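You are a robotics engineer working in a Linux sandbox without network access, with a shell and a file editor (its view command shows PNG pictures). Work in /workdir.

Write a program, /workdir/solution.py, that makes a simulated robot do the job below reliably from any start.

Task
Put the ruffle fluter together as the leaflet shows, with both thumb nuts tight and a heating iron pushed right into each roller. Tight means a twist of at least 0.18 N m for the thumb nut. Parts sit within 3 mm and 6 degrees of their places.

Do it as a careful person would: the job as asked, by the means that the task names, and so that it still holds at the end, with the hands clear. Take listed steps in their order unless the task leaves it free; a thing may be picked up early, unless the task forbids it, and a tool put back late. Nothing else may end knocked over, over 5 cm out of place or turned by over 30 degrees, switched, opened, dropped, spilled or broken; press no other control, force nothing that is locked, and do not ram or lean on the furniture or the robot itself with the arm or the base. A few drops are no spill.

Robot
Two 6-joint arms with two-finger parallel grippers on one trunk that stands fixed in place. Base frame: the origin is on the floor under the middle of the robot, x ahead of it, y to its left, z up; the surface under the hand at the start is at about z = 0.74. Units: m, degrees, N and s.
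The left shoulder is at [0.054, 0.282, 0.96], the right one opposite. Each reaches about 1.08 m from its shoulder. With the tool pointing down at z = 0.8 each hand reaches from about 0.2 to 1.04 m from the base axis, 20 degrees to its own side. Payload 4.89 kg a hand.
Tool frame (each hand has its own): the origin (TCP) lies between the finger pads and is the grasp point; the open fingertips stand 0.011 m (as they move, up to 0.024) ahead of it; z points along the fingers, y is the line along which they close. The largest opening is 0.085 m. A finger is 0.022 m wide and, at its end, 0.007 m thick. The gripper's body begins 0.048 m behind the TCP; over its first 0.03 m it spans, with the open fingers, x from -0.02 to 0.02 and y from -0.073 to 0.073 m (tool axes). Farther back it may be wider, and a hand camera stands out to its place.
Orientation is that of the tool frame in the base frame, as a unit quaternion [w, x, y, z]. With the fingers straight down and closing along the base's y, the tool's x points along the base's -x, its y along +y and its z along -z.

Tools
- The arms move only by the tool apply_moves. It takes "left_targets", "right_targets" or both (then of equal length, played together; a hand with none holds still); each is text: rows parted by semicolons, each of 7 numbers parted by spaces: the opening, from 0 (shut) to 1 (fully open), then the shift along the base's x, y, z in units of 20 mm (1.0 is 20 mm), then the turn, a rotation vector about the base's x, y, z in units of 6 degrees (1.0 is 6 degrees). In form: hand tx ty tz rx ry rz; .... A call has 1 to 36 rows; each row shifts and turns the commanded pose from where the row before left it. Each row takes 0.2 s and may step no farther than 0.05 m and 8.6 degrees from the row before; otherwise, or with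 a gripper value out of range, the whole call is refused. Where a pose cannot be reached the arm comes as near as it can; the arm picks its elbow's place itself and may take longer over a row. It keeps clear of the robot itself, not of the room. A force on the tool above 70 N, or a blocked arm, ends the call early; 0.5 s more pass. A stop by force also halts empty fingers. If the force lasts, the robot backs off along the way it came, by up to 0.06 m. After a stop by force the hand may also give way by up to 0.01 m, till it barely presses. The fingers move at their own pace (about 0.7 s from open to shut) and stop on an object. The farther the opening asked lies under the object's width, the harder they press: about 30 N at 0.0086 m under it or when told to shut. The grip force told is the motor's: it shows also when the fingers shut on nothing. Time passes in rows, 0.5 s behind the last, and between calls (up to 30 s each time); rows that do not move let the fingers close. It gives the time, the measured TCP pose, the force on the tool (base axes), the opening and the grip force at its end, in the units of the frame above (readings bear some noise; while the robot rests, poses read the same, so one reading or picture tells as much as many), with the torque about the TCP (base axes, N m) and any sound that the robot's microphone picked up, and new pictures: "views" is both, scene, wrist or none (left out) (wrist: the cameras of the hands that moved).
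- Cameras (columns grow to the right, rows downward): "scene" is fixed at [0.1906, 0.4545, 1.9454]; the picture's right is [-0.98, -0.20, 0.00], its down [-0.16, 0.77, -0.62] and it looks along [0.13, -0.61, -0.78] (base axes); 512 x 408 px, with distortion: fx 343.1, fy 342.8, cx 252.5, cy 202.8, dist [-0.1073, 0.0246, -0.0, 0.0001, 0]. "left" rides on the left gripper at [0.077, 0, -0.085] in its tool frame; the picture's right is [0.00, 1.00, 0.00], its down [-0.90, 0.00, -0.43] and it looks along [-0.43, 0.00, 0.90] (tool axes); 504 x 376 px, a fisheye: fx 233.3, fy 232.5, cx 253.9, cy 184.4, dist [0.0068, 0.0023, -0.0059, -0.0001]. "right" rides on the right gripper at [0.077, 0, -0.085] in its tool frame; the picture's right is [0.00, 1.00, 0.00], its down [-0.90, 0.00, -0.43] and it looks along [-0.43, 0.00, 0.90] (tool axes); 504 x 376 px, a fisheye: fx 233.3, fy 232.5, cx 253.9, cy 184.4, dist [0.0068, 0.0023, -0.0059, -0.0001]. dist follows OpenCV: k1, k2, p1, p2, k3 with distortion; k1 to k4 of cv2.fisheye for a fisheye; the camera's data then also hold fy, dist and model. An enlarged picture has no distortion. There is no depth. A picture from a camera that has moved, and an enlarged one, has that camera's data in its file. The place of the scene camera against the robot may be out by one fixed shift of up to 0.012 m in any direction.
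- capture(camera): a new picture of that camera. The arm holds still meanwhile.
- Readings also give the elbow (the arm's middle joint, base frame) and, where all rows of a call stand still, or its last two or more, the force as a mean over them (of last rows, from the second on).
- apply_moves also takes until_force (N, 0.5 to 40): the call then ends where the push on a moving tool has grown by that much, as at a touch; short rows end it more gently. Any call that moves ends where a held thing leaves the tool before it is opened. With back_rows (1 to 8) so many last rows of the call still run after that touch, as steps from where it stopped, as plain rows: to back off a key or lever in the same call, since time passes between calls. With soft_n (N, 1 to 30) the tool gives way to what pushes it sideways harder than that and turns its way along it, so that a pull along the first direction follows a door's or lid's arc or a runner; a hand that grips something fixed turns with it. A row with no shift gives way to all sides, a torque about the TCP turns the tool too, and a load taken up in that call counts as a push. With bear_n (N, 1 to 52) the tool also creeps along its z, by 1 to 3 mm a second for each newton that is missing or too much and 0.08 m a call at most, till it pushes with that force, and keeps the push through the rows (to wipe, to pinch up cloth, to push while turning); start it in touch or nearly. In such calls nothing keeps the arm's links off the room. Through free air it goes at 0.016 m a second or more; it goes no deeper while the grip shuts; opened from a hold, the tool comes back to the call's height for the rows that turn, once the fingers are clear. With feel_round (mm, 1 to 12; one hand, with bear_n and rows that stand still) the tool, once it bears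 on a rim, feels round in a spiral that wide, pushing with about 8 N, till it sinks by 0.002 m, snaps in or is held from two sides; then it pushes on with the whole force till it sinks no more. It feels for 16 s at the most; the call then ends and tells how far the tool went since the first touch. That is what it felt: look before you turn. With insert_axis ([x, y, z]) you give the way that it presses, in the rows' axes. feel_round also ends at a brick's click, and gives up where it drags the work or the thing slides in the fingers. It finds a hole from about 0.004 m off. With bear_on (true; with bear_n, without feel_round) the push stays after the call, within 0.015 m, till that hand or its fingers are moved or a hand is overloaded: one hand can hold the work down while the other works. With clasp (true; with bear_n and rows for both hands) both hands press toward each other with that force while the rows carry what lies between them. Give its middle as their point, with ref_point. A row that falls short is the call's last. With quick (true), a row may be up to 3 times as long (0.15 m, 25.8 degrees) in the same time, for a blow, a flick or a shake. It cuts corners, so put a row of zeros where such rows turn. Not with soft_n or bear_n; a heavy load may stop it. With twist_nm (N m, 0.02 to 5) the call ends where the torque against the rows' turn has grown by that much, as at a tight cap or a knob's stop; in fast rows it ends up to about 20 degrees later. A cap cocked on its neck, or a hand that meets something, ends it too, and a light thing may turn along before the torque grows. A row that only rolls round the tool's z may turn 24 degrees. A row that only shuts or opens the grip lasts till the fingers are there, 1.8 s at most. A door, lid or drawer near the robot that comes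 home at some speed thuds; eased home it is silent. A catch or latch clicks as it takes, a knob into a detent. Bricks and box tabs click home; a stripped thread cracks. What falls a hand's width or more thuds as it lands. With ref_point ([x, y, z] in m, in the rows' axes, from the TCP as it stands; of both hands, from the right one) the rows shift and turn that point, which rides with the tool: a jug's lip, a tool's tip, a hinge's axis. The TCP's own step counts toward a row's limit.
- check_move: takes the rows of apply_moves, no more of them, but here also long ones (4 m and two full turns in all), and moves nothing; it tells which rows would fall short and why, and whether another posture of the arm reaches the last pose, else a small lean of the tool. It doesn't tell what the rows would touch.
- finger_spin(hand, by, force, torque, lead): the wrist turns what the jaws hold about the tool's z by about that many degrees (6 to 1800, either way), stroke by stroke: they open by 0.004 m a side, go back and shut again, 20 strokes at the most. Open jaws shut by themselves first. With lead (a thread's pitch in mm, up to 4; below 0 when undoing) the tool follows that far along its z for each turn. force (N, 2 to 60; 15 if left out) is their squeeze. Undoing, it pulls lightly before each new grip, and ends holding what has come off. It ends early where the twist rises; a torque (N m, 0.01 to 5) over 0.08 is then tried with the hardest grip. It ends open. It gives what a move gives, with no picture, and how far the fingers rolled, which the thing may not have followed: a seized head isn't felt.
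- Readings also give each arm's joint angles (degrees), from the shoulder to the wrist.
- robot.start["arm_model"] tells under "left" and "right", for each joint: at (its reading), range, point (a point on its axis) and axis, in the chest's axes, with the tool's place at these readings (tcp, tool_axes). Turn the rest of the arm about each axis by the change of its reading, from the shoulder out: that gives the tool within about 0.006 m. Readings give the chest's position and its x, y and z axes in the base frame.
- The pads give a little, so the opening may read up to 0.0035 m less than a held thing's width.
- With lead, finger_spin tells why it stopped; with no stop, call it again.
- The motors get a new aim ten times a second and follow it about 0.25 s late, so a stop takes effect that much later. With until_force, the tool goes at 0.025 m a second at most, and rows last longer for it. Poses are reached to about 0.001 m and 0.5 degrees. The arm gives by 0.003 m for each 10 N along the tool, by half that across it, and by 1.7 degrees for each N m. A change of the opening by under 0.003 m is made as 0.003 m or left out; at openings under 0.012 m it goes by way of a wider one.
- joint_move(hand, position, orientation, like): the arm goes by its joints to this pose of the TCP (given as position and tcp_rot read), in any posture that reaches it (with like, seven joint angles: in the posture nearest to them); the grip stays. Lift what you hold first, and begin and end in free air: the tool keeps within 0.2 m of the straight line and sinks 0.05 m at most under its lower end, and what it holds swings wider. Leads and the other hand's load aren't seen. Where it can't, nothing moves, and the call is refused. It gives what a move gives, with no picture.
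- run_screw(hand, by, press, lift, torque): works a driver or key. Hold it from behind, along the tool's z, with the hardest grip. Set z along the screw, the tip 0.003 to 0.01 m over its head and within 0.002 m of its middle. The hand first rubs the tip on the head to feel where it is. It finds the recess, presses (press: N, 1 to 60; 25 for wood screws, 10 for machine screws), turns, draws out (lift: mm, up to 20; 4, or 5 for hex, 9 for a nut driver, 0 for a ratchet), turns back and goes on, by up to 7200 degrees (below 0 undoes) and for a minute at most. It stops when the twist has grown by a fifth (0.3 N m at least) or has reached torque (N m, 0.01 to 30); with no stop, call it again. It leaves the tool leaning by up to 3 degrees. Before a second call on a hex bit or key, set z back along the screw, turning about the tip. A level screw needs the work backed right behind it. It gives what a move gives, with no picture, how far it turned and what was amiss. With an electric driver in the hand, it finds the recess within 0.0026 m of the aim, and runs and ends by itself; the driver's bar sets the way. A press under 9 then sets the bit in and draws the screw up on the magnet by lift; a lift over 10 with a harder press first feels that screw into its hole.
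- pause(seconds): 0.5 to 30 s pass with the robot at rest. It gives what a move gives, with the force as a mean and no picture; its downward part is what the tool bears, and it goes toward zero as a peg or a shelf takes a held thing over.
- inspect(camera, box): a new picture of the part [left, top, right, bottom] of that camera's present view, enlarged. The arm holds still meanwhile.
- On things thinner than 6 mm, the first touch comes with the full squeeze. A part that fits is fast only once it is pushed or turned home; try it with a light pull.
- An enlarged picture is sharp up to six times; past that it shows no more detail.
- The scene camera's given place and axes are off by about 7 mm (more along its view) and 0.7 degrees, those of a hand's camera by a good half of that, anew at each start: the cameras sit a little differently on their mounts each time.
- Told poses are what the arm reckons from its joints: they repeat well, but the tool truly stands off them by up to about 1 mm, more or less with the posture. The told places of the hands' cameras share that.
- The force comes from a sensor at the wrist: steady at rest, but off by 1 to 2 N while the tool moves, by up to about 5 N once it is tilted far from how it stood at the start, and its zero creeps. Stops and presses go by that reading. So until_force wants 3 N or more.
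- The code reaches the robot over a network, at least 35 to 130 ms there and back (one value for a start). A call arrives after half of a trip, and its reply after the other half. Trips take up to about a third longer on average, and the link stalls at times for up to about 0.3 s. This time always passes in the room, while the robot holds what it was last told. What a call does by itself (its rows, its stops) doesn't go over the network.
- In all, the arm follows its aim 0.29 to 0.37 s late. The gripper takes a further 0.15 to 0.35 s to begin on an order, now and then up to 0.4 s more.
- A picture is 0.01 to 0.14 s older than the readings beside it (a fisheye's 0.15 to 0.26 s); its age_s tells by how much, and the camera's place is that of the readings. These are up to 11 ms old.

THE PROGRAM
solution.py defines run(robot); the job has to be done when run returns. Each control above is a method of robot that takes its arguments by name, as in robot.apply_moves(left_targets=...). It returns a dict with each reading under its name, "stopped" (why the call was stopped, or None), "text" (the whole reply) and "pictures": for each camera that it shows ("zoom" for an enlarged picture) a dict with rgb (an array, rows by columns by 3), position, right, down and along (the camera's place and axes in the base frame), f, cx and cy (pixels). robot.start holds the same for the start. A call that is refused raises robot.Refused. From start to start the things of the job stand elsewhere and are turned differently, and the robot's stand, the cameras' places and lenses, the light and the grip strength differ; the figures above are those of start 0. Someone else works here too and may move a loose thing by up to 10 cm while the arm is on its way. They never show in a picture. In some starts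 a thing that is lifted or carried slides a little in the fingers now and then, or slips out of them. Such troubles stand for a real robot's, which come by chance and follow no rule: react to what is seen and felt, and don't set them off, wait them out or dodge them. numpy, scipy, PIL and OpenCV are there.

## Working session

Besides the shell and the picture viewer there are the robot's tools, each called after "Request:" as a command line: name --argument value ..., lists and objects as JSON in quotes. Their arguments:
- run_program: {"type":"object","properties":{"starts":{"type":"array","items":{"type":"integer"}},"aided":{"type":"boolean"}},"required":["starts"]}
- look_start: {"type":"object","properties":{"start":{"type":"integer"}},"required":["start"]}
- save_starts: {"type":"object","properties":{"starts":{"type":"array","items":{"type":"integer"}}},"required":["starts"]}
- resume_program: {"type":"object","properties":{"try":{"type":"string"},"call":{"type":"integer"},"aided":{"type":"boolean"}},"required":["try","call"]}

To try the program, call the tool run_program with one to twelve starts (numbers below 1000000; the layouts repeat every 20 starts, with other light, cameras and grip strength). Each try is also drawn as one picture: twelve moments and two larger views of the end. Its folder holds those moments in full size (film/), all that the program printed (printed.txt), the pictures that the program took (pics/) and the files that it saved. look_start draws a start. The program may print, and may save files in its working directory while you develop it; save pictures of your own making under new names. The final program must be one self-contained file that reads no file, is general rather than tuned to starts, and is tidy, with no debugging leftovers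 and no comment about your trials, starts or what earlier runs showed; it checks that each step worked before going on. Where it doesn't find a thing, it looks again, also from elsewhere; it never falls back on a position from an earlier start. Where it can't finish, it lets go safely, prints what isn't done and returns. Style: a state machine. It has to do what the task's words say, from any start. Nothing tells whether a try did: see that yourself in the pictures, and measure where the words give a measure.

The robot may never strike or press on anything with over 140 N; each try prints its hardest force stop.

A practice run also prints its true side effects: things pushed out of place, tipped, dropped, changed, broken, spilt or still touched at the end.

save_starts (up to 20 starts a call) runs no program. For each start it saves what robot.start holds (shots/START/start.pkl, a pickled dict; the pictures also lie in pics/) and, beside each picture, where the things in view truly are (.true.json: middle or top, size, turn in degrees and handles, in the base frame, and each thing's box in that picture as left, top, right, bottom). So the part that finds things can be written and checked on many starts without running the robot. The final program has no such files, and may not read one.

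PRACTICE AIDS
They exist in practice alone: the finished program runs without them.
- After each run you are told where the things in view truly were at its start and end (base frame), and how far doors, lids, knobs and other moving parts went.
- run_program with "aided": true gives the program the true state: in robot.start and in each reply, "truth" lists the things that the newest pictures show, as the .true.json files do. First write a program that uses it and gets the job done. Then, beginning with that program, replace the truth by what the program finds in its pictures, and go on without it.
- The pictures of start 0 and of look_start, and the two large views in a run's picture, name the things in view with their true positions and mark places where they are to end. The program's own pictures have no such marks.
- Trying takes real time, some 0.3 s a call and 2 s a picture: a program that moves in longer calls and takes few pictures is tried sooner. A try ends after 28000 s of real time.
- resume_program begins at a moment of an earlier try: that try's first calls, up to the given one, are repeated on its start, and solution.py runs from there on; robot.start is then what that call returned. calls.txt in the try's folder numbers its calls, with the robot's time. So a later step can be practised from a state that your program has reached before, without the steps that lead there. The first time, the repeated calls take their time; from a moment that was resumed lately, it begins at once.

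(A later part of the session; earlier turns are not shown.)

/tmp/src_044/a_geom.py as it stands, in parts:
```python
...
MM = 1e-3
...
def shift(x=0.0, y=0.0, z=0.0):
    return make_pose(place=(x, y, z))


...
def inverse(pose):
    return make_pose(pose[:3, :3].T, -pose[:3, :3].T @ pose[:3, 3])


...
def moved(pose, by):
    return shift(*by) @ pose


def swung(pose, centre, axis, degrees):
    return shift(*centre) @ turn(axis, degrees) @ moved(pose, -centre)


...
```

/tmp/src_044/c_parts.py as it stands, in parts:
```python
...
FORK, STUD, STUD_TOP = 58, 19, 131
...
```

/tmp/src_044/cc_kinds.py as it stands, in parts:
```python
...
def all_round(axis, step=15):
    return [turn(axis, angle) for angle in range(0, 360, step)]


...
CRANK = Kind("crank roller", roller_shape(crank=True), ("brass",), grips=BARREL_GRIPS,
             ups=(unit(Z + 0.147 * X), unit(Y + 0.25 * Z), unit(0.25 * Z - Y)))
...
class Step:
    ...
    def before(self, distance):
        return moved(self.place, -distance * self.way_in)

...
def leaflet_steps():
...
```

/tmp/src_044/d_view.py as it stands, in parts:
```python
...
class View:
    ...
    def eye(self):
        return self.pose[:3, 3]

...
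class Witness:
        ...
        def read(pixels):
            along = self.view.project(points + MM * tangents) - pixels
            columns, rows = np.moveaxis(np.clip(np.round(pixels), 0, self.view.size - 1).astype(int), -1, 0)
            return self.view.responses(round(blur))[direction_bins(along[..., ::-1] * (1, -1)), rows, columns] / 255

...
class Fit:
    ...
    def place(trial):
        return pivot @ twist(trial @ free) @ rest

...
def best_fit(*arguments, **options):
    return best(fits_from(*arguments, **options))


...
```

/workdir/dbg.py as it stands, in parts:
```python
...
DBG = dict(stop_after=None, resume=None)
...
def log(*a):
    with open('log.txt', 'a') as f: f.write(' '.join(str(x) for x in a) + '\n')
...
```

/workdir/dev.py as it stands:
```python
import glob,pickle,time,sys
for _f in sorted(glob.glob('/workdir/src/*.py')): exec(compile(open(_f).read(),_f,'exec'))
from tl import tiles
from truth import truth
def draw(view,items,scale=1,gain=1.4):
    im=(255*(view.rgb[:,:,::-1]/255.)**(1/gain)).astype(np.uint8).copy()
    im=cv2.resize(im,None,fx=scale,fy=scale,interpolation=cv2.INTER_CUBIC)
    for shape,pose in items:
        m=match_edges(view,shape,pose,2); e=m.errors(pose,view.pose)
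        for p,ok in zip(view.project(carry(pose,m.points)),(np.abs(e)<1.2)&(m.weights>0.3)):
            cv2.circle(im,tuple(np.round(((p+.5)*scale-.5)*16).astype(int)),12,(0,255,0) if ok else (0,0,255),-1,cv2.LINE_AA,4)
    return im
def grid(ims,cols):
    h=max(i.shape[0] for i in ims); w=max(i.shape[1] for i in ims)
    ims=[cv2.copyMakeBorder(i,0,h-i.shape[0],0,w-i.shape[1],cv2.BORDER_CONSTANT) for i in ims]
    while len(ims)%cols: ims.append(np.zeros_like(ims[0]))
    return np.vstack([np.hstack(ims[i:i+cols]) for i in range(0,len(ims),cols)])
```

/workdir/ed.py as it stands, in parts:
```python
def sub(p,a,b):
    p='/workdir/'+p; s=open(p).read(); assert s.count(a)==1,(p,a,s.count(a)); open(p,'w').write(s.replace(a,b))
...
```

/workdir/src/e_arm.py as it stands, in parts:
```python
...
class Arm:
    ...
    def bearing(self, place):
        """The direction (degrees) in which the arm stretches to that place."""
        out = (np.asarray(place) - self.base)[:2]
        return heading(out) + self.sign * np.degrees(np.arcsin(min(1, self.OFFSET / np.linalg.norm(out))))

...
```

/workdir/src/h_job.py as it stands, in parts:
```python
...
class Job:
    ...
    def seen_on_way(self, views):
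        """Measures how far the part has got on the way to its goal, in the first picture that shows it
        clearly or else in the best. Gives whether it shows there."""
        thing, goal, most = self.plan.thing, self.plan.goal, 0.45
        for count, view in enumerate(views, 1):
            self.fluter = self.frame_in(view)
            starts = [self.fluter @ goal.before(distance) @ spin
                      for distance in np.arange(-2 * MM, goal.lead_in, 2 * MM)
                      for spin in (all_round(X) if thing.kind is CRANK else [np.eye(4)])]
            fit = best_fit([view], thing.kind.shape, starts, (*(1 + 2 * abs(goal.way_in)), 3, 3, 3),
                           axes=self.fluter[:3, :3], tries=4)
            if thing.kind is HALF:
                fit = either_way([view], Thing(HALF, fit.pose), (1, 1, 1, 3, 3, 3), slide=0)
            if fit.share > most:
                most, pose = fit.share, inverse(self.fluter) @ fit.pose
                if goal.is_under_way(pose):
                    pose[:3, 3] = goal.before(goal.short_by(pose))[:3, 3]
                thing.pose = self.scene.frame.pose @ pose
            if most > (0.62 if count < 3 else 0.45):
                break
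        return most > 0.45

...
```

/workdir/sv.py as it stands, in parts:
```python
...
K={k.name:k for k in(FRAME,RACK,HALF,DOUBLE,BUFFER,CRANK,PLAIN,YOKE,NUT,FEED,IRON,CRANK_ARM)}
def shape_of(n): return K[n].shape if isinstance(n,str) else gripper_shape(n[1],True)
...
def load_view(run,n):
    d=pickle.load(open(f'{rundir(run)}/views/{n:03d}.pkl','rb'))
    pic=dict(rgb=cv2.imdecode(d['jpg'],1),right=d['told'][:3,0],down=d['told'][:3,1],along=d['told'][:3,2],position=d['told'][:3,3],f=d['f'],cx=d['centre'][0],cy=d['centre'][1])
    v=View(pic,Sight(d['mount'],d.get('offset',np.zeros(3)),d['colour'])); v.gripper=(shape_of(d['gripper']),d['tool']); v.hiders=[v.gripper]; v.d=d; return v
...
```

```bash
cd /workdir; grep -n "plain roller" runs/051_start206/log.txt | grep -n plan; awk 'NR>=255 && NR<=381' runs/051_start206/log.txt | grep -v "^   examine\|^   perched" | cut -c1-190
```

```text
5:213:   plan right plain roller [0.768, -0.301, 0.785] -> plain roller tilts 1 0 grip [-0.0, -3.7, 14.0] [-1.0, 0.0, -0.0] open 41.0 standoff 0.0 cost 0.0 goalcost 0.0 cpu 0.1
17:245:   plan right plain roller [0.699, -0.069, 0.822] -> plain roller tilts 1 0 grip [-0.0, -3.7, 14.0] [-1.0, 0.0, -0.0] open 41.0 standoff 0.0 cost 0.0 goalcost 0.0 cpu 0.1
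20:251:   plan right plain roller [0.699, -0.069, 0.818] -> plain roller tilts 1 0 grip [-0.0, -3.7, 14.0] [-1.0, 0.0, -0.0] open 41.0 standoff 0.0 cost 0.5 goalcost 0.0 cpu 0.2
26:274:   plan right plain roller [0.699, -0.069, 0.825] -> plain roller tilts 0 0 grip [-0.0, -3.7, 14.0] [-1.0, 0.0, -0.0] open 41.0 standoff 0.0 cost 0.0 goalcost 0.0 cpu 0.1
29:280:   plan right plain roller [0.699, -0.069, 0.819] -> plain roller tilts 0 0 grip [-0.0, -3.7, 14.0] [-1.0, 0.0, -0.0] open 41.0 standoff 0.0 cost 0.3 goalcost 0.0 cpu 0.1
   opening 28.8 grasp vs nominal (tool axes) [0.0, -0.0, 0.2] [-0.4, -0.3, -0.1]
INSERT call 357 view 77 t 727.9 
   stop 358 right [0.6996, -0.0697, 0.8324] stopped in row 1 (right hand): the force on the tool changed by as much as was asked; the commanded pose now lies on the row's line, as far along 
   at [-0.1, 0.5, -1.4] [-0.1, 0.8, 0.2] force [-0.6, -0.1, 1.1]
   at [-0.1, 0.5, -1.4] [-0.1, 0.8, 0.2] force [-0.6, -0.1, 1.1]
CENTRE call 358 view 77 t 729.0 
   stop 359 right [0.6998, -0.0732, 0.8328] stopped in row 10 (right hand): the force on the tool changed by as much as was asked; the commanded pose now lies on the row's line, as far along
   stop 360 right [0.6997, -0.0674, 0.8318] stopped in row 13 (right hand): the force on the tool changed by as much as was asked; the commanded pose now lies on the row's line, as far along
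   trim miss [0.7, -1.7, 0.3] y -71.9
LET_GO call 364 view 77 t 738.8 
CHECK call 366 view 77 t 741.6 
   fit 77 frame share 0.76 merit 426 vs start [-0.2, 0.0, 0.0] [0.0, 0.0, 0.0]
   fit 77 plain roller share 0.42 merit -27 vs start [-0.1, -0.1, 9.7] [-0.2, -0.6, -0.1]
   fit 78 frame share 0.7 merit 339 vs start [0.1, -0.0, 0.0] [0.0, 0.0, 0.0]
   fit 78 plain roller share 0.5 merit 0 vs start [0.0, 0.4, 7.9] [-0.1, -0.1, 0.6]
   fit 79 frame share 0.77 merit 402 vs start [0.0, 0.2, 0.0] [0.0, 0.0, 0.0]
   fit 79 plain roller share 0.49 merit -3 vs start [0.5, 0.1, 6.0] [0.0, -0.8, 0.0]
   crank tilt 5 2
CHOOSE call 375 view 80 t 762.1 plain roller
   plan right plain roller [0.699, -0.069, 0.825] -> plain roller tilts 0 0 grip [-0.0, -3.7, 14.0] [-1.0, 0.0, -0.0] open 41.0 standoff 0.0 cost 0.0 goalcost 0.0 cpu 0.1
PICK call 375 view 80 t 762.1 
   fit 80 frame share 0.81 merit 442 vs start [-0.2, -0.4, 0.0] [0.0, 0.0, 0.0]
   fit 80 plain roller share 0.6 merit 39 vs start [1.1, 0.5, 1.2] [0.2, -0.1, -0.1]
   crank tilt 5 2
CHOOSE call 378 view 81 t 768.8 plain roller
   plan right plain roller [0.699, -0.069, 0.819] -> plain roller tilts 0 0 grip [-0.0, -3.7, 14.0] [-1.0, 0.0, -0.0] open 41.0 standoff 0.0 cost 0.3 goalcost 0.0 cpu 0.1
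PICK call 378 view 81 t 768.8 
   fit 81 frame share 0.83 merit 456 vs start [-0.1, -0.2, 0.0] [0.0, 0.0, 0.0]
   fit 81 plain roller share 0.58 merit 28 vs start [1.2, 0.6, 1.2] [0.2, -0.1, 0.1]
   opening 28.8 grasp vs nominal (tool axes) [0.3, -0.0, 0.2] [0.2, 0.3, 0.0]
INSERT call 388 view 82 t 781.1 
   stop 389 right [0.6995, -0.0696, 0.833] stopped in row 2 (right hand): the force on the tool changed by as much as was asked; the commanded pose now lies on the row's line, as far along a
   at [-0.0, 0.4, -0.8] [0.2, -0.1, 0.1] force [0.5, 0.5, 0.5]
   at [-0.0, 0.4, -0.8] [0.2, -0.1, 0.1] force [0.5, 0.5, 0.5]
CENTRE call 389 view 82 t 782.5 
   stop 390 right [0.6996, -0.0709, 0.833] stopped in row 7 (right hand): the force on the tool changed by as much as was asked; the commanded pose now lies on the row's line, as far along a
   stop 391 right [0.6994, -0.0653, 0.8319] stopped in row 13 (right hand): the force on the tool changed by as much as was asked; the commanded pose now lies on the row's line, as far along
   trim miss [0.2, -0.4, 0.5] y -68.4
LET_GO call 395 view 82 t 791.8 
CHECK call 397 view 82 t 794.7 
   fit 82 frame share 0.76 merit 425 vs start [-0.1, 0.2, 0.0] [0.0, 0.0, 0.0]
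   fit 82 plain roller share 0.44 merit -21 vs start [-0.2, -0.5, 10.4] [-0.3, -1.2, 0.8]
   fit 83 frame share 0.7 merit 330 vs start [0.2, -0.1, 0.0] [0.0, 0.0, 0.0]
   fit 83 plain roller share 0.61 merit 37 vs start [0.3, 0.6, 3.9] [0.7, -0.6, 1.0]
   fit 84 frame share 0.77 merit 404 vs start [0.0, -0.2, 0.0] [0.0, 0.0, 0.0]
   fit 84 plain roller share 0.54 merit 11 vs start [0.4, 0.1, 5.8] [-0.1, -0.7, 0.2]
   crank tilt 5 3
CHOOSE call 406 view 85 t 814.7 plain roller
   crank tilt 6 3
CHOOSE call 406 view 85 t 814.7 left upper half bearing
   plan right half bearing [0.528, 0.052, 0.748] -> left upper half bearing tilts 0 0 grip [0.0, 0.0, -14.1] [0.0, 1.0, 0.0] open 30.8 standoff 12.0 cost 7.0 goalcost 0.0 cpu 8.3
PICK call 406 view 85 t 814.7 
   fit 85 half bearing share 0.95 merit 135 vs start [0.4, 0.6, 0.0] [-0.0, 0.0, -0.6]
   fit 85 half bearing share 0.8 merit 105 vs start [0.4, 0.6, 0.0] [-0.0, 0.0, -0.6]
   fit 85 half bearing share 0.83 merit 115 vs start [0.4, 0.7, 0.0] [0.0, -0.0, -0.2]
   opening 18.7 grasp vs nominal (tool axes) [0.5, 0.0, 0.7] [-0.3, -0.1, -0.3]
CARRY call 417 view 86 t 837.8 
   fit 86 half bearing share 0.69 merit 51 vs start [-0.0, 2.3, 0.0] [0.2, -0.0, 0.3]
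   fit 86 half bearing share 0.87 merit 98 vs start [-0.1, -0.0, 0.6] [-0.0, 0.7, -0.0]
   opening 18.7 grasp vs nominal (tool axes) [0.5, 0.7, 0.1] [-0.1, 0.6, -0.1]
LINE_UP call 420 view 87 t 842.2 
   fit 87 half bearing share 0.9 merit 117 vs start [0.0, 0.9, 0.0] [-0.1, 0.0, 0.2]
   fit 87 half bearing share 0.88 merit 110 vs start [-0.0, 0.0, 0.0] [-0.1, 0.2, 0.0]
   fit 88 frame share 0.9 merit 85 vs start [-0.2, 0.0, 0.0] [0.0, 0.0, 0.0]
   opening 18.7 grasp vs nominal (tool axes) [0.5, 0.1, 0.1] [-0.1, 0.8, 0.0]
INSERT call 424 view 89 t 845.4 
   at [-0.1, 0.3, 11.8] [-0.1, 0.0, 0.2] force [-0.4, -0.9, -0.3]
   at [-0.1, 0.3, 11.8] [-0.1, 0.0, 0.2] force [-0.4, -0.9, -0.3]
LET_GO call 425 view 89 t 847.9 
CHECK call 427 view 89 t 851.0 
   fit 89 frame share 0.87 merit 164 vs start [-0.1, 0.2, 0.0] [0.0, 0.0, 0.0]
   fit 89 half bearing share 0.95 merit 116 vs start [0.1, 0.4, 2.9] [-1.7, -2.9, 0.1]
   fit 89 half bearing share 0.95 merit 116 vs start [0.1, -0.0, -0.1] [-0.1, 0.0, 0.0]
   fit 89 half bearing share 0.86 merit 94 vs start [-0.1, 0.1, 0.1] [-0.4, 0.1, 0.1]
   fit 89 half bearing share 0.86 merit 94 vs start [-0.1, 0.1, 0.1] [-0.4, 0.1, 0.1]
   crank tilt 6 3
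CHOOSE call 430 view 90 t 854.9 left upper half bearing
   crank tilt 7 3
CHOOSE call 430 view 90 t 854.9 right upper half bearing
   plan right half bearing [0.598, 0.231, 0.748] -> right upper half bearing tilts 0 0 grip [0.0, 0.0, -14.1] [0.0, 1.0, 0.0] open 30.8 standoff 12.0 cost 7.0 goalcost 0.0 cpu 3.1
PICK call 430 view 90 t 854.9 
   fit 90 half bearing share 0.9 merit 121 vs start [0.8, 0.3, 0.0] [-0.0, -0.0, -0.3]
   fit 90 half bearing share 0.96 merit 160 vs start [0.8, 0.3, 0.0] [0.0, -0.0, -0.3]
   fit 90 half bearing share 0.96 merit 160 vs start [0.8, 0.3, 0.0] [-0.0, -0.0, -0.3]
   crank tilt 7 3
CHOOSE call 433 view 91 t 864.2 right upper half bearing
   plan left half bearing [0.598, 0.231, 0.748] -> free spot tilts 45 45 grip [18.2, 0.0, 26.2] [0.71, 0.0, -0.71] open 43.9 standoff 0.0 cost 40.4 goalcost 30.0 cpu 1.2
PICK call 433 view 91 t 864.2 
   fit 91 half bearing share 0.8 merit 103 vs start [0.6, 0.1, 0.0] [0.0, -0.0, 0.0]
   fit 91 half bearing share 0.56 merit 20 vs start [0.5, 0.1, 0.0] [0.0, 0.0, 0.2]
   fit 91 half bearing share 0.56 merit 20 vs start [0.5, 0.1, 0.0] [-0.0, -0.0, 0.2]
   opening 31.9 grasp vs nominal (tool axes) [-0.5, -0.1, 0.1] [-0.3, -0.1, 0.3]
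CARRY call 445 view 92 t 888.1 
   fit 92 half bearing share 0.39 merit -22 vs start [0.0, 1.2, 0.0] [-0.5, -0.0, 0.2]
   fit 92 half bearing share 0.81 merit 66 vs start [0.0, 0.5, 0.6] [-0.6, 0.0, 0.7]
   fit 92 half bearing share 0.83 merit 70 vs start [2.5, 0.5, 8.1] [0.8, 28.4, -0.6]
   opening 31.9 grasp vs nominal (tool axes) [-0.9, 0.0, -0.3] [-0.6, -0.0, -0.2]
LINE_UP call 448 view 93 t 896.4 
   fit 93 half bearing share 0.45 merit -13 vs start [-0.0, 1.8, -0.0] [-0.1, -0.0, 0.4]
   fit 93 half bearing share 0.83 merit 75 vs start [-0.0, -0.0, -0.6] [-0.6, 0.9, -0.2]
   opening 31.9 grasp vs nominal (tool axes) [-0.4, 0.3, -0.1] [-0.7, 0.8, -0.5]
INSERT call 454 view 94 t 901.9 
   stop 455 left [0.5784, 0.1881, 0.7673] stopped in row 8 (left hand): the force on the tool changed by as much as was asked; the commanded pose now lies on the row's line, as far along as 
   at [-0.5, 0.6, -0.5] [0.1, -0.0, 0.2] force [-1.5, -0.8, 0.8]
   at [-0.5, 0.6, -0.5] [0.1, -0.0, 0.2] force [-1.5, -0.8, 0.8]
LET_GO call 455 view 94 t 904.4 
CHECK call 457 view 94 t 907.5 
   fit 94 frame share 0.0 merit 0 vs start [0.0, 0.0, 0.0] [0.0, 0.0, 0.0]
   fit 94 half bearing share 0.89 merit 161 vs start [-0.4, 0.1, 2.5] [0.1, 0.7, 0.2]
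   fit 94 half bearing share 0.88 merit 159 vs start [0.1, 0.1, -0.1] [-0.0, -0.0, 0.1]
   fit 94 half bearing share 0.7 merit 75 vs start [0.0, 0.0, 0.1] [0.0, -0.0, 0.1]
   fit 94 half bearing share 0.7 merit 75 vs start [0.0, 0.0, 0.1] [0.0, -0.0, 0.1]
   crank tilt 7 3
CHOOSE call 460 view 95 t 915.0 right upper half bearing
   plan left half bearing [0.59, 0.2, 0.749] -> free spot tilts 44 45 grip [16.4, 0.0, -8.4] [0.71, -0.0, 0.71] open 43.9 standoff 2.0 cost 9.7 goalcost 0.0 cpu 0.7
PICK call 460 view 95 t 915.0 
   fit 95 half bearing share 0.72 merit 72 vs start [0.0, 0.3, 0.0] [0.0, -0.0, -0.1]
   fit 95 half bearing share 0.47 merit -9 vs start [0.0, 0.3, 0.0] [0.0, 0.0, -0.1]
   fit 95 half bearing share 0.47 merit -9 vs start [0.0, 0.3, 0.0] [-0.0, -0.0, -0.1]
   opening 31.9 grasp vs nominal (tool axes) [0.5, -0.0, 0.2] [0.2, 0.0, 0.2]
CARRY call 471 view 96 t 932.0 
   fit 96 half bearing share 0.76 merit 59 vs start [0.0, 1.3, -0.0] [0.0, 0.0, 0.3]
   fit 96 half bearing share 0.75 merit 56 vs start [-0.0, 0.1, 0.1] [-0.1, 0.2, -0.3]
   fit 96 half bearing share 0.84 merit 70 vs start [4.2, 0.2, 2.7] [-0.3, 35.5, -0.2]
   opening 31.9 grasp vs nominal (tool axes) [0.4, -0.2, 0.2] [0.3, 0.2, 0.4]
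LINE_UP call 474 view 97 t 943.0 
   fit 97 half bearing share 0.42 merit -18 vs start [0.0, 0.9, 0.0] [-0.1, 0.0, 0.2]
```

```bash
cd /workdir; awk 'NR>=190 && NR<=256' runs/051_start206/log.txt | grep -v "^   examine\|^   perched" | cut -c1-170; python3 sv.py 051_start206 68 69 70 71 72 73 74 75 76 77 78 79 82 83 84 89 -c 4
```

```text
PICK call 280 view 64 t 563.7 
   fit 64 double bearing share 0.93 merit 190 vs start [0.5, 0.7, 0.0] [-0.0, 0.0, 0.2]
   opening 18.7 grasp vs nominal (tool axes) [0.7, 0.1, 0.0] [0.3, -0.4, -0.0]
CARRY call 292 view 65 t 590.5 
   fit 65 double bearing share 0.85 merit 151 vs start [-0.0, 1.8, -0.0] [-0.1, 0.0, 0.5]
   fit 65 double bearing share 0.92 merit 180 vs start [0.1, -0.0, 0.3] [0.1, -0.9, -0.2]
   opening 18.7 grasp vs nominal (tool axes) [0.6, 0.2, -0.2] [0.1, -1.2, 0.7]
LINE_UP call 295 view 66 t 596.2 
   fit 66 double bearing share 0.93 merit 187 vs start [0.0, 1.7, 0.0] [0.0, -0.0, -0.6]
   fit 66 double bearing share 0.92 merit 181 vs start [-0.1, -0.1, 0.1] [0.1, 1.2, -0.1]
   fit 67 frame share 0.95 merit 174 vs start [0.1, 0.1, 0.0] [0.0, 0.0, 0.0]
   opening 18.7 grasp vs nominal (tool axes) [0.7, 0.3, -0.3] [0.0, -0.1, 0.3]
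INSERT call 302 view 68 t 602.3 
   at [0.3, 0.2, 7.0] [0.1, -0.1, -0.0] force [0.2, -0.2, -0.6]
   at [0.3, 0.2, 7.0] [0.1, -0.1, -0.0] force [0.2, -0.2, -0.6]
LET_GO call 303 view 68 t 606.2 
CHECK call 305 view 68 t 609.1 
   fit 68 frame share 0.75 merit 273 vs start [-0.4, 0.2, 0.0] [0.0, 0.0, 0.0]
   fit 68 double bearing share 0.89 merit 124 vs start [0.1, -0.2, 2.3] [-0.1, 0.6, 0.2]
   crank tilt 4 1
CHOOSE call 308 view 69 t 615.7 right double bearing
   crank tilt 5 1
CHOOSE call 308 view 69 t 615.7 plain roller
   plan right plain roller [0.768, -0.301, 0.785] -> plain roller tilts 1 0 grip [-0.0, -3.7, 14.0] [-1.0, 0.0, -0.0] open 41.0 standoff 0.0 cost 0.0 goalcost 0.0 cpu 0.1
PICK call 308 view 69 t 615.7 
   fit 69 plain roller share 0.83 merit 129 vs start [0.4, 0.0, 0.0] [0.0, 0.0, -0.1]
   opening 28.8 grasp vs nominal (tool axes) [0.4, -0.0, -0.9] [-0.2, 0.2, 0.2]
CARRY call 319 view 70 t 636.9 
   fit 70 plain roller share 0.8 merit 106 vs start [-0.0, 1.0, 0.0] [-0.0, 0.0, -0.0]
   fit 70 plain roller share 0.78 merit 100 vs start [0.0, -0.0, 0.2] [-0.0, 0.5, 0.0]
   fit 70 plain roller share 0.82 merit 114 vs start [-0.3, 0.0, 4.3] [-0.0, 10.9, -0.0]
   opening 28.8 grasp vs nominal (tool axes) [0.4, -0.6, -1.1] [-0.3, 0.7, 0.1]
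LINE_UP call 322 view 71 t 649.6 
   fit 71 plain roller share 0.33 merit -61 vs start [0.0, 1.9, -0.0] [0.0, 0.0, 0.6]
   fit 71 plain roller share 0.35 merit -56 vs start [0.0, 0.1, -0.7] [0.0, 0.1, -0.0]
   fit 71 plain roller share 0.56 merit 20 vs start [-0.3, 0.1, 16.3] [0.0, 3.8, -0.5]
   fit 71 plain roller share 0.72 merit 80 vs start [8.5, 0.6, 7.9] [-0.1, 11.0, -0.2]
   fit 72 frame share 0.79 merit 304 vs start [-0.1, -0.4, 0.0] [0.0, 0.0, 0.0]
   opening 28.8 grasp vs nominal (tool axes) [0.6, -0.2, 11.3] [-0.3, -6.5, 0.2]
INSERT call 329 view 73 t 678.5 
   stop 330 right [0.6996, -0.0661, 0.8442] stopped in row 7 (right hand): the force on the tool changed by as much as was asked; the commanded pose now lies on the row's
   at [-0.5, 0.6, -0.5] [-0.4, 0.3, -0.1] force [-0.2, 0.0, -2.3]
   at [-0.5, 0.6, -0.5] [-0.4, 0.3, -0.1] force [-0.2, 0.0, -2.3]
CENTRE call 330 view 73 t 680.8 
   stop 331 right [0.6997, -0.0689, 0.8444] stopped in row 9 (right hand): the force on the tool changed by as much as was asked; the commanded pose now lies on the row's
   stop 332 right [0.6994, -0.0632, 0.844] stopped in row 14 (right hand): the force on the tool changed by as much as was asked; the commanded pose now lies on the row's
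   trim miss [-0.6, 0.05, -0.1] y -65.9
LET_GO call 336 view 73 t 690.3 
CHECK call 338 view 73 t 693.1 
   fit 73 frame share 0.77 merit 441 vs start [-0.0, 0.3, 0.0] [0.0, 0.0, 0.0]
   fit 73 plain roller share 0.45 merit -19 vs start [0.2, -0.1, 8.1] [0.1, -0.4, 0.5]
   fit 74 frame share 0.68 merit 297 vs start [0.0, -0.0, 0.0] [0.0, 0.0, 0.0]
   fit 74 plain roller share 0.69 merit 64 vs start [0.0, 0.6, 5.0] [-0.0, -0.6, 1.5]
   crank tilt 5 1
CHOOSE call 344 view 75 t 706.5 plain roller
   plan right plain roller [0.699, -0.069, 0.822] -> plain roller tilts 1 0 grip [-0.0, -3.7, 14.0] [-1.0, 0.0, -0.0] open 41.0 standoff 0.0 cost 0.0 goalcost 0.0 cpu 0.1
PICK call 344 view 75 t 706.5 
   fit 75 frame share 0.83 merit 469 vs start [-0.2, -0.4, 0.0] [0.0, 0.0, 0.0]
   fit 75 plain roller share 0.64 merit 51 vs start [0.5, 0.1, 0.6] [0.3, 1.2, 0.3]
   crank tilt 5 1
CHOOSE call 347 view 76 t 715.5 plain roller
   plan right plain roller [0.699, -0.069, 0.818] -> plain roller tilts 1 0 grip [-0.0, -3.7, 14.0] [-1.0, 0.0, -0.0] open 41.0 standoff 0.0 cost 0.5 goalcost 0.0 cpu 0.2
PICK call 347 view 76 t 715.5 
   fit 76 frame share 0.82 merit 429 vs start [-0.0, -0.1, 0.0] [0.0, 0.0, 0.0]
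   fit 76 plain roller share 0.56 merit 24 vs start [0.0, 0.2, 0.7] [0.1, 0.9, 0.4]
   opening 28.8 grasp vs nominal (tool axes) [0.0, -0.0, 0.2] [-0.4, -0.3, -0.1]
INSERT call 357 view 77 t 727.9 
```

View /workdir/v/a.png

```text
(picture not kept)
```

```bash
cd /workdir; python3 - <<'E'
import glob,re
tot=0
for f in sorted(glob.glob('runs/0[2-5]*/log.txt')):
    s=open(f).read()
    for kind in ('plain roller','crank roller'):
        n=len(re.findall(rf'plan \w+ {kind} .*-> {kind}',s)); tot+=n>0
        if n>2: print(f,kind,n)
print(tot)
E
cat src/cc_kinds.py; grep -n "def in_fingers" -A32 src/d_view.py; grep -n "def fits_from" -A32 src/d_view.py
```

```text
runs/022_start23/log.txt crank roller 8
runs/023_start108/log.txt plain roller 5
runs/023_start113/log.txt crank roller 3
runs/023_start115/log.txt plain roller 3
runs/028_start45/log.txt crank roller 8
runs/032_start49/log.txt plain roller 43
runs/033_start50/log.txt crank roller 3
runs/034_start62/log.txt crank roller 3
runs/035_start99/log.txt crank roller 4
runs/037_start89/log.txt crank roller 3
runs/038_start126/log.txt crank roller 4
runs/038_start127/log.txt crank roller 4
runs/039_start153/log.txt crank roller 4
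runs/039_start158/log.txt crank roller 4
runs/046_start249/log.txt crank roller 5
runs/051_start206/log.txt plain roller 5
135
# ---------------------------------------------------------------- the parts and their order

@dataclass
class Grip:
    """A way to hold a part: the tool's pose in the part's axes."""
    tool: np.ndarray
    width: float
    cost: float = 0.0
    shape: Shape = None    # the part as it shows in this grip, if that differs from its own shape


@dataclass(eq=False)
class Kind:
    name: str
    shape: Shape
    tints: tuple
    ups: tuple = (Z,)             # the part's directions that can point up at rest
    usual: int = 1                # so many of these are likely
    twins: tuple = (np.eye(4),)   # moves that leave the part as it was
    grips: tuple = ()
    untinted: Shape = None        # a piece of it that shows none of its tints

    def lying(self, up, level, middle, yaw):
        """The pose of the part at rest on that level, with that direction up."""
        axis = np.cross(up, Z)
        pose = turn(Z, yaw) @ turn(axis if axis.any() else X, angle_between(up, Z)) @ shift(*-self.shape.middle)
        return moved(pose, (*middle[:2], level - carry(pose, self.shape.hull)[:, 2].min()))


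def grips_across(closings, width, centre, depths, cost=0.0, shape=None):
    """Grips that close along those directions and come from all round. `depths` tell how far the
    fingertips pass the centre, the firmest first."""
    grips = []
    for closing, angle, depth in itertools.product(closings, range(0, 360, 15), depths):
        approach = carry(turn(closing, angle), Z if abs(closing[2]) < 1e-6 else np.cross(X, closing))
        place = np.multiply(centre, MM) + approach * (depth * MM - tip_reach(width * MM))
        grips.append(Grip(make_pose(np.column_stack([np.cross(closing, approach), closing, approach]), place),
                          width * MM, cost + 0.4 * (depths[0] - depth), shape))
    return grips


def all_round(axis, step=15):
    return [turn(axis, angle) for angle in range(0, 360, step)]


def radial(axis):
    return [carry(spin, Y) for spin in all_round(axis)]


def flips(middle, axes=(X, Y, Z)):
    """No move, and half turns about those axes through the middle."""
    return [np.eye(4), *(swung(np.eye(4), middle, axis, 180) for axis in axes)]


def slider_kind(name, tint, height, below, above, give=0.0):
    """`give` tells by how much (mm) the fingers squash it."""
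    shape, alike = slider_shape(height, below, above), below == above
    grips = [grip for axis, width, cost in ((X, 18.8, 0), (Y, 31.9, 1), (Z, height, 2))
             for grip in grips_across((axis, -axis), width, (0, 0, height / 2), (4.5, 2, 0, -2.5), cost,
                                      slider_shape(height, below, above, 1 - axis * give / width))]
    return Kind(name, shape, (tint,), ups=(Z, X, Y) if alike else (Z, -Z, X, Y), usual=1 if alike else 2,
                twins=flips(shape.middle, (X, Y, Z) if alike else (Z,)), grips=grips)


END_FOR_END = (np.eye(4), turn(Z, 180))
BARREL_GRIPS = [grip for x in (0, -18, 18, -35, 35)
                for grip in grips_across(radial(X), 29, (x, 0, 0), (9, 6, 3), cost=abs(x) / 2)]

FRAME = Kind("frame", frame_shape(3), ("green",))
RACK = Kind("rack", rack_shape(), ("table",))
HALF = slider_kind("half bearing", "copper", 16, False, True)
DOUBLE = slider_kind("double bearing", "grey", 30, True, True)
BUFFER = slider_kind("rubber buffer", "red", 14, False, False, give=0.85)
CRANK_ARM = Kind("crank", roller_shape(barrel=False, crank=True), ("green", "grey", "brown"))
CRANK = Kind("crank roller", roller_shape(crank=True), ("brass",), grips=BARREL_GRIPS,
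             ups=(unit(Z + 0.147 * X), unit(Y + 0.25 * Z), unit(0.25 * Z - Y)))
PLAIN = Kind("plain roller", roller_shape(), ("brass",), grips=BARREL_GRIPS,
             twins=[flip @ spin for flip in END_FOR_END for spin in all_round(X)])
# A yoke that lies on its handle is stood on an edge, from where it tips the right way up.
YOKE = Kind("yoke", yoke_shape(), ("green", "brass"), twins=END_FOR_END,
            ups=(Z, -Z, unit(Y - 1.04 * Z), unit(X + 0.6 * Z), unit(Y + 0.8 * Z)),
            grips=grips_across((Y, -Y), 14, (0, 0, 16.5), (5.5, 3.5))
            + grips_across((Y, -Y), 53.8, (0, 0, 3.4), (9, 5), cost=10)
            + [grip for y in (-20, 20) for grip in grips_across((Z, -Z), 6.8, (0, y, 3.4), (5,), cost=10)])
NUT = Kind("thumb nut", nut_shape(), ("brass",), ups=(Z, -Z, X), twins=all_round(Z),
           grips=grips_across(radial(Z), 25.4, (0, 0, 10), (5, 3, 1, -1))
           + grips_across((Z, -Z), 16, (0, 0, 8), (5, 2), cost=2))
FEED = Kind("feed block", feed_shape(), ("brown", "grey", "brass"), ups=(Z, Y, X, -Z), twins=END_FOR_END,
            grips=grips_across((X, -X), 71.8, (0, 0, 27), (0, -4, -8))
            + grips_across((Y, -Y), 29.8, (0, 0, 27), (0, -4, -8), cost=1))
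# An iron is best held so that the camera looks along it from behind the handle.
IRON = Kind("heating iron", iron_shape(), ("grey",), twins=all_round(X),
            untinted=iron_shape(with_rod=False),
            grips=[replace(grip, cost=grip.cost + (angle_between(grip.tool[:3, 0], -X) > 90) * 8
                           + abs(angle_between(grip.tool[:3, 2], X) - 60) / 3)
                   for grip in grips_across(radial(X), 13.9, (-14.5, 0, 0), (7, 4, 1.5),
                                            shape=iron_shape(tip_spacing=0.5))])


@dataclass(eq=False)
class Step:
    """A part and its place in the fluter's axes."""
    name: str
    kind: Kind
    place: np.ndarray
    lead_in: float            # how far before its place the part is lined up
    may_slide: float = 0.0    # how far before its place it may be let go
    way_in: np.ndarray = field(default_factory=lambda: -Z)
    screwed: bool = False
    centred: bool = False
    cost: float = 0.0         # what a move to this place leaves to be done

    def before(self, distance):
        return moved(self.place, -distance * self.way_in)

    def short_by(self, pose):
        """How far a part at that pose has yet to go."""
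        return (self.place - pose)[:3, 3] @ self.way_in

    def is_under_way(self, pose):
        """Whether a part at that pose is in its place or on the way into it."""
        distance, angle = gap(self.before(np.clip(self.short_by(pose), 0, self.lead_in - 5 * MM)), pose)
        return distance < 2.5 * MM and angle < 9

    def is_home(self, pose):
        distance, angle = gap(self.place, pose)
        return distance < 2.5 * MM and angle < 5

    def variants(self):
        return [replace(self, place=self.place @ twin) for twin in self.kind.twins]


def leaflet_steps():
    def at(x, y, z):
        return shift(x * MM, y * MM, z * MM)

    def pair(name, kind, y, z, lead_in, may_slide=0, spin=np.eye(4)):
        return [Step(f"{side} {name}", kind, at(x, y, z) @ spin, lead_in * MM, may_slide * MM, screwed=kind is NUT)
                for side, x in (("left", -FORK), ("right", FORK))]

    return [
        *pair("lower half bearing", HALF, 0, 34, 102, 34),
        Step("crank roller", CRANK, at(0, 0, 49.8), 25 * MM, centred=True),
        *pair("double bearing", DOUBLE, 0, 50, 86, 14),
        Step("plain roller", PLAIN, at(0, 0, 79.8), 25 * MM, centred=True),
        *pair("upper half bearing", HALF, 0, 96, 56, 18, turn(X, 180)),
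        *pair("rubber buffer", BUFFER, 0, 96, 40, 6),
        Step("yoke", YOKE, at(0, 0, 110), 27 * MM),
        *pair("thumb nut", NUT, STUD, 117, 32),
        Step("feed block", FEED, at(0, -45, 12), 26 * MM),
        Step("lower heating iron", IRON, at(-71.8, 0, 49.8), 108 * MM, way_in=X),
        Step("upper heating iron", IRON, at(-71.8, 0, 79.8), 108 * MM, way_in=X),
    ]


334:def fits_from(views, shape, starts, leeway, slide=0.0, rough=1.5 * MM, tries=3, **pivot):
335-    """The fits that grow from the most promising starts. Each may first be slid level by up to
336-    `slide`; one of them should then be right to about `rough`."""
337-    ranked = []
338-    for start in starts:
339-        score = 0
340-        for k, view in enumerate(views):
341-            middle = carry(start, shape.middle)
342-            scale = view.scale(middle)
343-            spread = int(np.clip(round(rough * scale / 1.5), 1, 8))
344-            scores, shifts = sweep(view, shape, start, int(slide * scale) * (k == 0), spread)
345-            score += scores.max()
346-            if k == 0 and slide:
347-                start = moved(start, view.on_level(view.project(middle) + shifts[scores.argmax()], middle[2]) - middle)
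348-        ranked.append((score, start))
349-    ranked.sort(key=lambda item: -item[0])
350-    return [judge(views, shape, refine(views, shape, start, leeway, 1.5 * rough, **pivot))
351-            for _, start in ranked[:tries]]
352-
353-
354-def best_fit(*arguments, **options):
355-    return best(fits_from(*arguments, **options))
356-
357-
358-def calibrate(views, frame):
359-    """Learns from pictures of the frame how their camera sits. Gives the frame's pose."""
360-    shape, sight = FRAME.shape, views[0].sight
361-    fits = [best_fit([view], shape, [moved(frame, depth * MM * view.pose[:3, 2]) for depth in range(-20, 21, 5)],
362-                     (3, 3, 4, 1, 1, 1), slide=20 * MM, rough=2.5 * MM) for view in views]
363-    found = [match_edges(view, shape, fit.pose, 2) for view, fit in zip(views, fits) if fit.share > 0.6]
364-    if len(found) < 4:
365-        raise Trouble("the frame does not show clearly enough to measure it")
366-
```

```bash
cd /workdir; cat dev.py | head -20; grep -n "^def swung" -A6 src/a_geom.py; grep -n "^def best" -B1 -A6 src/d_view.py; grep -n "^def in_fingers" -A26 src/*.py | cut -d- -f3- | cut -c1-150; nproc
cat > t45.py <<'E'
from sv import *
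import sys
from multiprocessing import Pool
def one(job):
    run,n=job
    v=load_view(run,n); d=v.d
    fr=[f for f in d['fits'] if f[0]=='frame']; ro=[f for f in d['fits'] if f[0] in('plain roller','crank roller')]
    if d['state']!='check' or not fr or not ro or fr[0][2]<0.5: return
    name,pose,share,start,hiders=ro[0]; kind=K[name]; fl=fr[0][1]
    v.hiders=[(shape_of(a),b) for a,b in hiders]
    goal=next(s for s in leaflet_steps() if s.kind is kind)
    spins=all_round(X) if kind is CRANK else [np.eye(4)]
    if np.linalg.norm((inverse(fl)@pose-goal.place)[:3,3])>0.03: return
    base=[goal.before(x) for x in np.arange(-2*MM,goal.lead_in,2*MM)]
    per=[shift(side*2.5*MM,0,0)@swung(goal.place,goal.place[:3,3]-side*FORK*MM*X,Y,-side*6.7) for side in(-1,1)]
    out=[]
    for ps in (base,base+per):
        fit=best_fit([v],kind.shape,[fl@p@s for p in ps for s in spins],(*(1+2*abs(goal.way_in)),3,3,3),axes=fl[:3,:3],tries=4)
        p=inverse(fl)@fit.pose
        out.append(f"{fit.share:.2f} m{fit.merit:4.0f} at {np.round((p-goal.place)[:3,3]/MM,1)} tilt {np.degrees(np.arcsin(p[2,0])):.1f}")
    return f"{run} {n} {name}: {out[0]}"+('' if out[0]==out[1] else '  ==> '+out[1])
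if __name__=='__main__':
    jobs=[]
    for r in sorted(glob.glob('runs/051*'))+sorted(glob.glob('runs/046*'))+sorted(glob.glob('runs/039*')):
        L=open(r+'/log.txt').read(); r=r.split('/')[1]
        import re
        ns=sorted({int(m) for m in re.findall(r'fit (\d+) (?:plain|crank) roller',L)})
        jobs+=[(r,n) for n in ns]
    with Pool(4) as p:
        for s in p.imap(one,jobs):
            if s: print(s,flush=True)
E
python3 build.py; time python3 t45.py
```

```text
import glob,pickle,time,sys
for _f in sorted(glob.glob('/workdir/src/*.py')): exec(compile(open(_f).read(),_f,'exec'))
from tl import tiles
from truth import truth
def draw(view,items,scale=1,gain=1.4):
    im=(255*(view.rgb[:,:,::-1]/255.)**(1/gain)).astype(np.uint8).copy()
    im=cv2.resize(im,None,fx=scale,fy=scale,interpolation=cv2.INTER_CUBIC)
    for shape,pose in items:
        m=match_edges(view,shape,pose,2); e=m.errors(pose,view.pose)
        for p,ok in zip(view.project(carry(pose,m.points)),(np.abs(e)<1.2)&(m.weights>0.3)):
            cv2.circle(im,tuple(np.round(((p+.5)*scale-.5)*16).astype(int)),12,(0,255,0) if ok else (0,0,255),-1,cv2.LINE_AA,4)
    return im
def grid(ims,cols):
    h=max(i.shape[0] for i in ims); w=max(i.shape[1] for i in ims)
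    ims=[cv2.copyMakeBorder(i,0,h-i.shape[0],0,w-i.shape[1],cv2.BORDER_CONSTANT) for i in ims]
    while len(ims)%cols: ims.append(np.zeros_like(ims[0]))
    return np.vstack([np.hstack(ims[i:i+cols]) for i in range(0,len(ims),cols)])
74:def swung(pose, centre, axis, degrees):
75-    return shift(*centre) @ turn(axis, degrees) @ moved(pose, -centre)
76-
77-
78-def at_height(pose, z):
79-    return moved(pose, (0, 0, z - pose[2, 3]))
80-
286-
287:def best(fits):
288-    return max(fits, key=lambda fit: fit.merit)
289-
290-
291-def refine(views, shape, start, leeway, reach, axes=np.eye(3), centre=None):
292-    """Fits the pose to the pictures. `leeway` tells how far it may shift along the axes (mm) and turn
293-    about them (degrees), round the centre or its middle; edges are sought up to `reach` from the start's."""
--
353-
354:def best_fit(*arguments, **options):
355-    return best(fits_from(*arguments, **options))
356-
357-
358-def calibrate(views, frame):
359-    """Learns from pictures of the frame how their camera sits. Gives the frame's pose."""
360-    shape, sight = FRAME.shape, views[0].sight
src/ff_survey.py:32:def in_fingers(view, shape, pose, tool, doubt):
    """Fits a held part, which may have sunk or turned between the pads. One picture tells little of
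    depth, so that a slide is believed only if it fits better by `doubt`, and a level one by twice that."""
    closing, pads = tool[:3, 1], carry(tool, (0, 0, 0.015))
    level = unit(np.cross(Z, closing))
    down, shown = np.cross(level, closing), unit(np.cross(pads - view.eye, closing))
    likely = unit(shown @ down * down + shown @ level * level / 6)
    step = np.degrees(2 * MM / np.linalg.norm(carry(pose, shape.hull) - pads, axis=1).max())

    def fitted(starts, leeway, way, **options):
        axes = np.column_stack([np.cross(closing, way), closing, way])
        return best_fit([view], shape, starts, leeway, axes=axes, centre=pads, **options)

    starts = [moved(pose, aside * MM * closing) for aside in (-1.6, -0.8, 0, 0.8, 1.6)]
    pose = fitted(starts, (0, 0.5, 0, 1, 0, 1), down, rough=MM).pose
    fit = fitted([pose], (0, 0.5, 3, 1, 5, 1), likely, rough=0.7 * MM)
    for shifts, gain in (([0], doubt), ((-6, -3, 0, 3, 6), 2 * doubt)):
        starts = [moved(swung(pose, pads, closing, k * step), (x * level + z * down) * MM)
                  for k in range(-7, 8) for x in shifts for z in range(-4, 11, 2)]
        if fit.share + gain < 0.92:
            other = fitted(starts, (max(shifts), 0.5, 3, 1, 5, 1), down, rough=MM, tries=6)
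            fit = other if other.share > fit.share + gain else fit
    return fit


def either_way(views, thing, leeway, slide=8 * MM):
    """Fits a thing anew where it lies, or turned over if that fits clearly better."""
2
051_start206 58 crank roller: 0.79 m 195 at [ 0.2 -0.1  0.5] tilt 0.0
051_start206 73 plain roller: 0.49 m  -5 at [ 0.2 -0.1  6.2] tilt 0.5  ==> 0.67 m  58 at [ 2.4 -0.4  8.9] tilt 6.2
051_start206 74 plain roller: 0.58 m  29 at [0.  0.1 2.4] tilt 0.0  ==> 0.63 m  46 at [ 2.3 -0.1  6.1] tilt 6.5
051_start206 77 plain roller: 0.48 m  -7 at [-0.1 -0.3  8.9] tilt 0.8  ==> 0.66 m  52 at [ 2.6 -0.1  7.9] tilt 6.3
051_start206 78 plain roller: 0.48 m  -8 at [0.1 0.4 5.8] tilt -0.1  ==> 0.60 m  37 at [2.2 0.2 6.9] tilt 7.1
051_start206 79 plain roller: 0.50 m   1 at [ 0.4  0.4 -2.2] tilt -0.7  ==> 0.70 m  54 at [2.8 0.2 7.2] tilt 4.9
051_start206 82 plain roller: 0.42 m -28 at [ 0.1 -0.1 14. ] tilt -0.2  ==> 0.67 m  57 at [ 2.7 -0.3  8.5] tilt 6.0
051_start206 83 plain roller: 0.61 m  39 at [0.1 0.7 1.7] tilt 0.1  ==> 0.79 m 103 at [ 1.6 -0.3  7.1] tilt 6.4
051_start206 84 plain roller: 0.58 m  21 at [ 0.5 -0.2  2.4] tilt -0.2  ==> 0.68 m  51 at [1.8 0.7 5.8] tilt 6.1
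051_start216 48 crank roller: 0.72 m 142 at [ 0.5 -0.1  0.3] tilt -0.1
051_start216 63 plain roller: 0.61 m  34 at [ 0.5 -0.   0.3] tilt -0.2
051_start216 64 plain roller: 0.67 m  60 at [-0.   0.   0.6] tilt 0.7
051_start217 52 crank roller: 0.78 m 151 at [-0.1 -0.2  0.2] tilt 0.2
051_start217 69 plain roller: 0.54 m  13 at [0.2 0.4 1.1] tilt 0.3
051_start217 70 plain roller: 0.78 m  96 at [-0.6  0.4 -0. ] tilt 0.3
051_start237 54 crank roller: 0.81 m 167 at [ 0.4 -0.2  0.6] tilt 0.3
051_start237 71 plain roller: 0.78 m  96 at [0.5 0.2 0.9] tilt 0.3
051_start266 44 crank roller: 0.73 m 138 at [ 0.1 -0.2 -0.3] tilt -0.1
051_start266 71 plain roller: 0.69 m  63 at [0.6 0.  0.9] tilt 0.7
051_start293 48 crank roller: 0.76 m 180 at [-1.  -0.   0.5] tilt 0.2
051_start293 63 plain roller: 0.80 m 104 at [0.3 0.1 0.3] tilt 0.1
046_start216 48 crank roller: 0.74 m 158 at [-0.5  0.1  0.6] tilt 0.0
046_start216 63 plain roller: 0.80 m 103 at [0.7 0.4 0.6] tilt 0.1
046_start217 60 crank roller: 0.71 m 115 at [ 0.7 -0.1  0.6] tilt 0.3
046_start217 75 plain roller: 0.81 m 106 at [-0.4  0.4  0.2] tilt 0.3
046_start218 48 crank roller: 0.70 m 107 at [0.3 0.5 0. ] tilt 0.3
046_start218 63 plain roller: 0.69 m  61 at [ 0.2 -0.5  0.5] tilt 0.1
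046_start219 44 crank roller: 0.75 m 170 at [ 0.3 -0.4  0.5] tilt 0.0
046_start219 59 plain roller: 0.67 m  59 at [0.3 0.3 0.8] tilt 0.3
046_start237 55 crank roller: 0.73 m 128 at [ 0.6 -0.6  0.2] tilt 0.1
046_start237 72 plain roller: 0.82 m 106 at [-0.3  0.2 -0.1] tilt -0.1
046_start249 56 crank roller: 0.65 m  89 at [-0.4 -0.1  1.2] tilt 0.4
046_start249 59 crank roller: 0.63 m  78 at [0.3 0.4 0.6] tilt 0.3
046_start249 62 crank roller: 0.68 m 111 at [1.1 0.2 0.5] tilt 0.3
046_start249 77 plain roller: 0.62 m  39 at [-0.1  0.2  0.1] tilt -0.2
046_start266 48 crank roller: 0.77 m 184 at [ 0.3 -0.2  0.7] tilt 0.1
046_start266 63 plain roller: 0.77 m  91 at [0.5 0.1 1.1] tilt 0.2
046_start293 50 crank roller: 0.73 m 136 at [ 0.6 -0.1  0.3] tilt 0.0
046_start293 65 plain roller: 0.83 m 114 at [ 0.2  0.4 -0.1] tilt 0.1
039_start141 82 crank roller: 0.67 m  95 at [-0.2  0.7  1.3] tilt 0.4
039_start141 112 crank roller: 0.69 m 117 at [-0.2 -0.   1.2] tilt 0.4
039_start141 144 plain roller: 0.75 m  81 at [ 0.7 -0.1  0.3] tilt -0.1
039_start146 81 crank roller: 0.76 m 179 at [ 1.4 -0.3  0.7] tilt 0.2
039_start146 117 plain roller: 0.81 m 108 at [-0.3 -0.3 -0. ] tilt 0.0
039_start150 44 crank roller: 0.78 m 151 at [ 0.4 -0.   0.7] tilt 0.1
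039_start150 93 plain roller: 0.64 m  47 at [ 0.5 -0.   1.8] tilt 1.1
039_start153 96 crank roller: 0.67 m  85 at [ 0.9 -1.2  1.3] tilt -1.2
039_start153 101 crank roller: 0.68 m 104 at [ 0.2 -0.1  0.9] tilt -0.3
039_start153 136 plain roller: 0.77 m  91 at [0.2 0.5 0. ] tilt -0.2
039_start155 76 crank roller: 0.73 m 138 at [ 0.1 -0.1  0.1] tilt -0.1
039_start155 100 plain roller: 0.76 m  88 at [ 0.  -0.4  1. ] tilt 0.2
039_start158 72 crank roller: 0.69 m 113 at [0.3 0.9 4.2] tilt -0.6
039_start158 77 crank roller: 0.73 m 113 at [0.8 0.7 0.6] tilt 0.3
039_start158 82 crank roller: 0.70 m 106 at [ 0.5  0.5 -0.7] tilt 0.4
real	1m5.891s
user	2m8.013s
sys	0m0.930s
```

```bash
cd /workdir; cp -r src /tmp/src_051; cat ed.py; python3 - <<'E'
from ed import *
sub('src/cc_kinds.py','''    def is_home(self, pose):''','''    def stops(self):
        """Where a part may come to rest on its way in. A roller may do so aslant, with its barrel on a bearing."""
        aslant = [moved(swung(self.place, self.place[:3, 3] - side * FORK * MM * X, Y, -side * 6.7), side * 2 * MM * X)
                  for side in (-1, 1) if self.centred]
        return [*map(self.before, np.arange(-2 * MM, self.lead_in, 2 * MM)), *aslant]

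    def is_home(self, pose):''')
sub('src/h_job.py','''            starts = [self.fluter @ goal.before(distance) @ spin
                      for distance in np.arange(-2 * MM, goal.lead_in, 2 * MM)
                      for spin in''','''            starts = [self.fluter @ stop @ spin for stop in goal.stops()
                      for spin in''')
E
diff -r /tmp/src_051 src; cat > dbg_opts.py <<'E'
DBG.update(most_time=5000, more=2, resume='/workdir/runs/051_start206/snap/344.pkl')
E
ls runs/051_start206/snap | tr '\n' ' '; python3 build.py dbg.py
```

```text
def sub(p,a,b):
    p='/workdir/'+p; s=open(p).read(); assert s.count(a)==1,(p,a,s.count(a)); open(p,'w').write(s.replace(a,b))
def between(p,a,b,new):
    p='/workdir/'+p; s=open(p).read(); i=s.index(a); j=s.index(b,i); open(p,'w').write(s[:i]+new+s[j:])
diff -r /tmp/src_051/cc_kinds.py src/cc_kinds.py
124a125,130
>     def stops(self):
>         """Where a part may come to rest on its way in. A roller may do so aslant, with its barrel on a bearing."""
>         aslant = [moved(swung(self.place, self.place[:3, 3] - side * FORK * MM * X, Y, -side * 6.7), side * 2 * MM * X)
>                   for side in (-1, 1) if self.centred]
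>         return [*map(self.before, np.arange(-2 * MM, self.lead_in, 2 * MM)), *aslant]
> 
diff -r /tmp/src_051/h_job.py src/h_job.py
103,104c103
<             starts = [self.fluter @ goal.before(distance) @ spin
<                       for distance in np.arange(-2 * MM, goal.lead_in, 2 * MM)
---
>             starts = [self.fluter @ stop @ spin for stop in goal.stops()
100.pkl 126.pkl 1282.pkl 1309.pkl 1335.pkl 1360.pkl 156.pkl 183.pkl 219.pkl 252.pkl 280.pkl 308.pkl 344.pkl 347.pkl 375.pkl 378.pkl 406.pkl 430.pkl 433.pkl 460.pkl 486.pkl 556.pkl 611.pkl 635.pkl 659.pkl 686.pkl 982.pkl 
```

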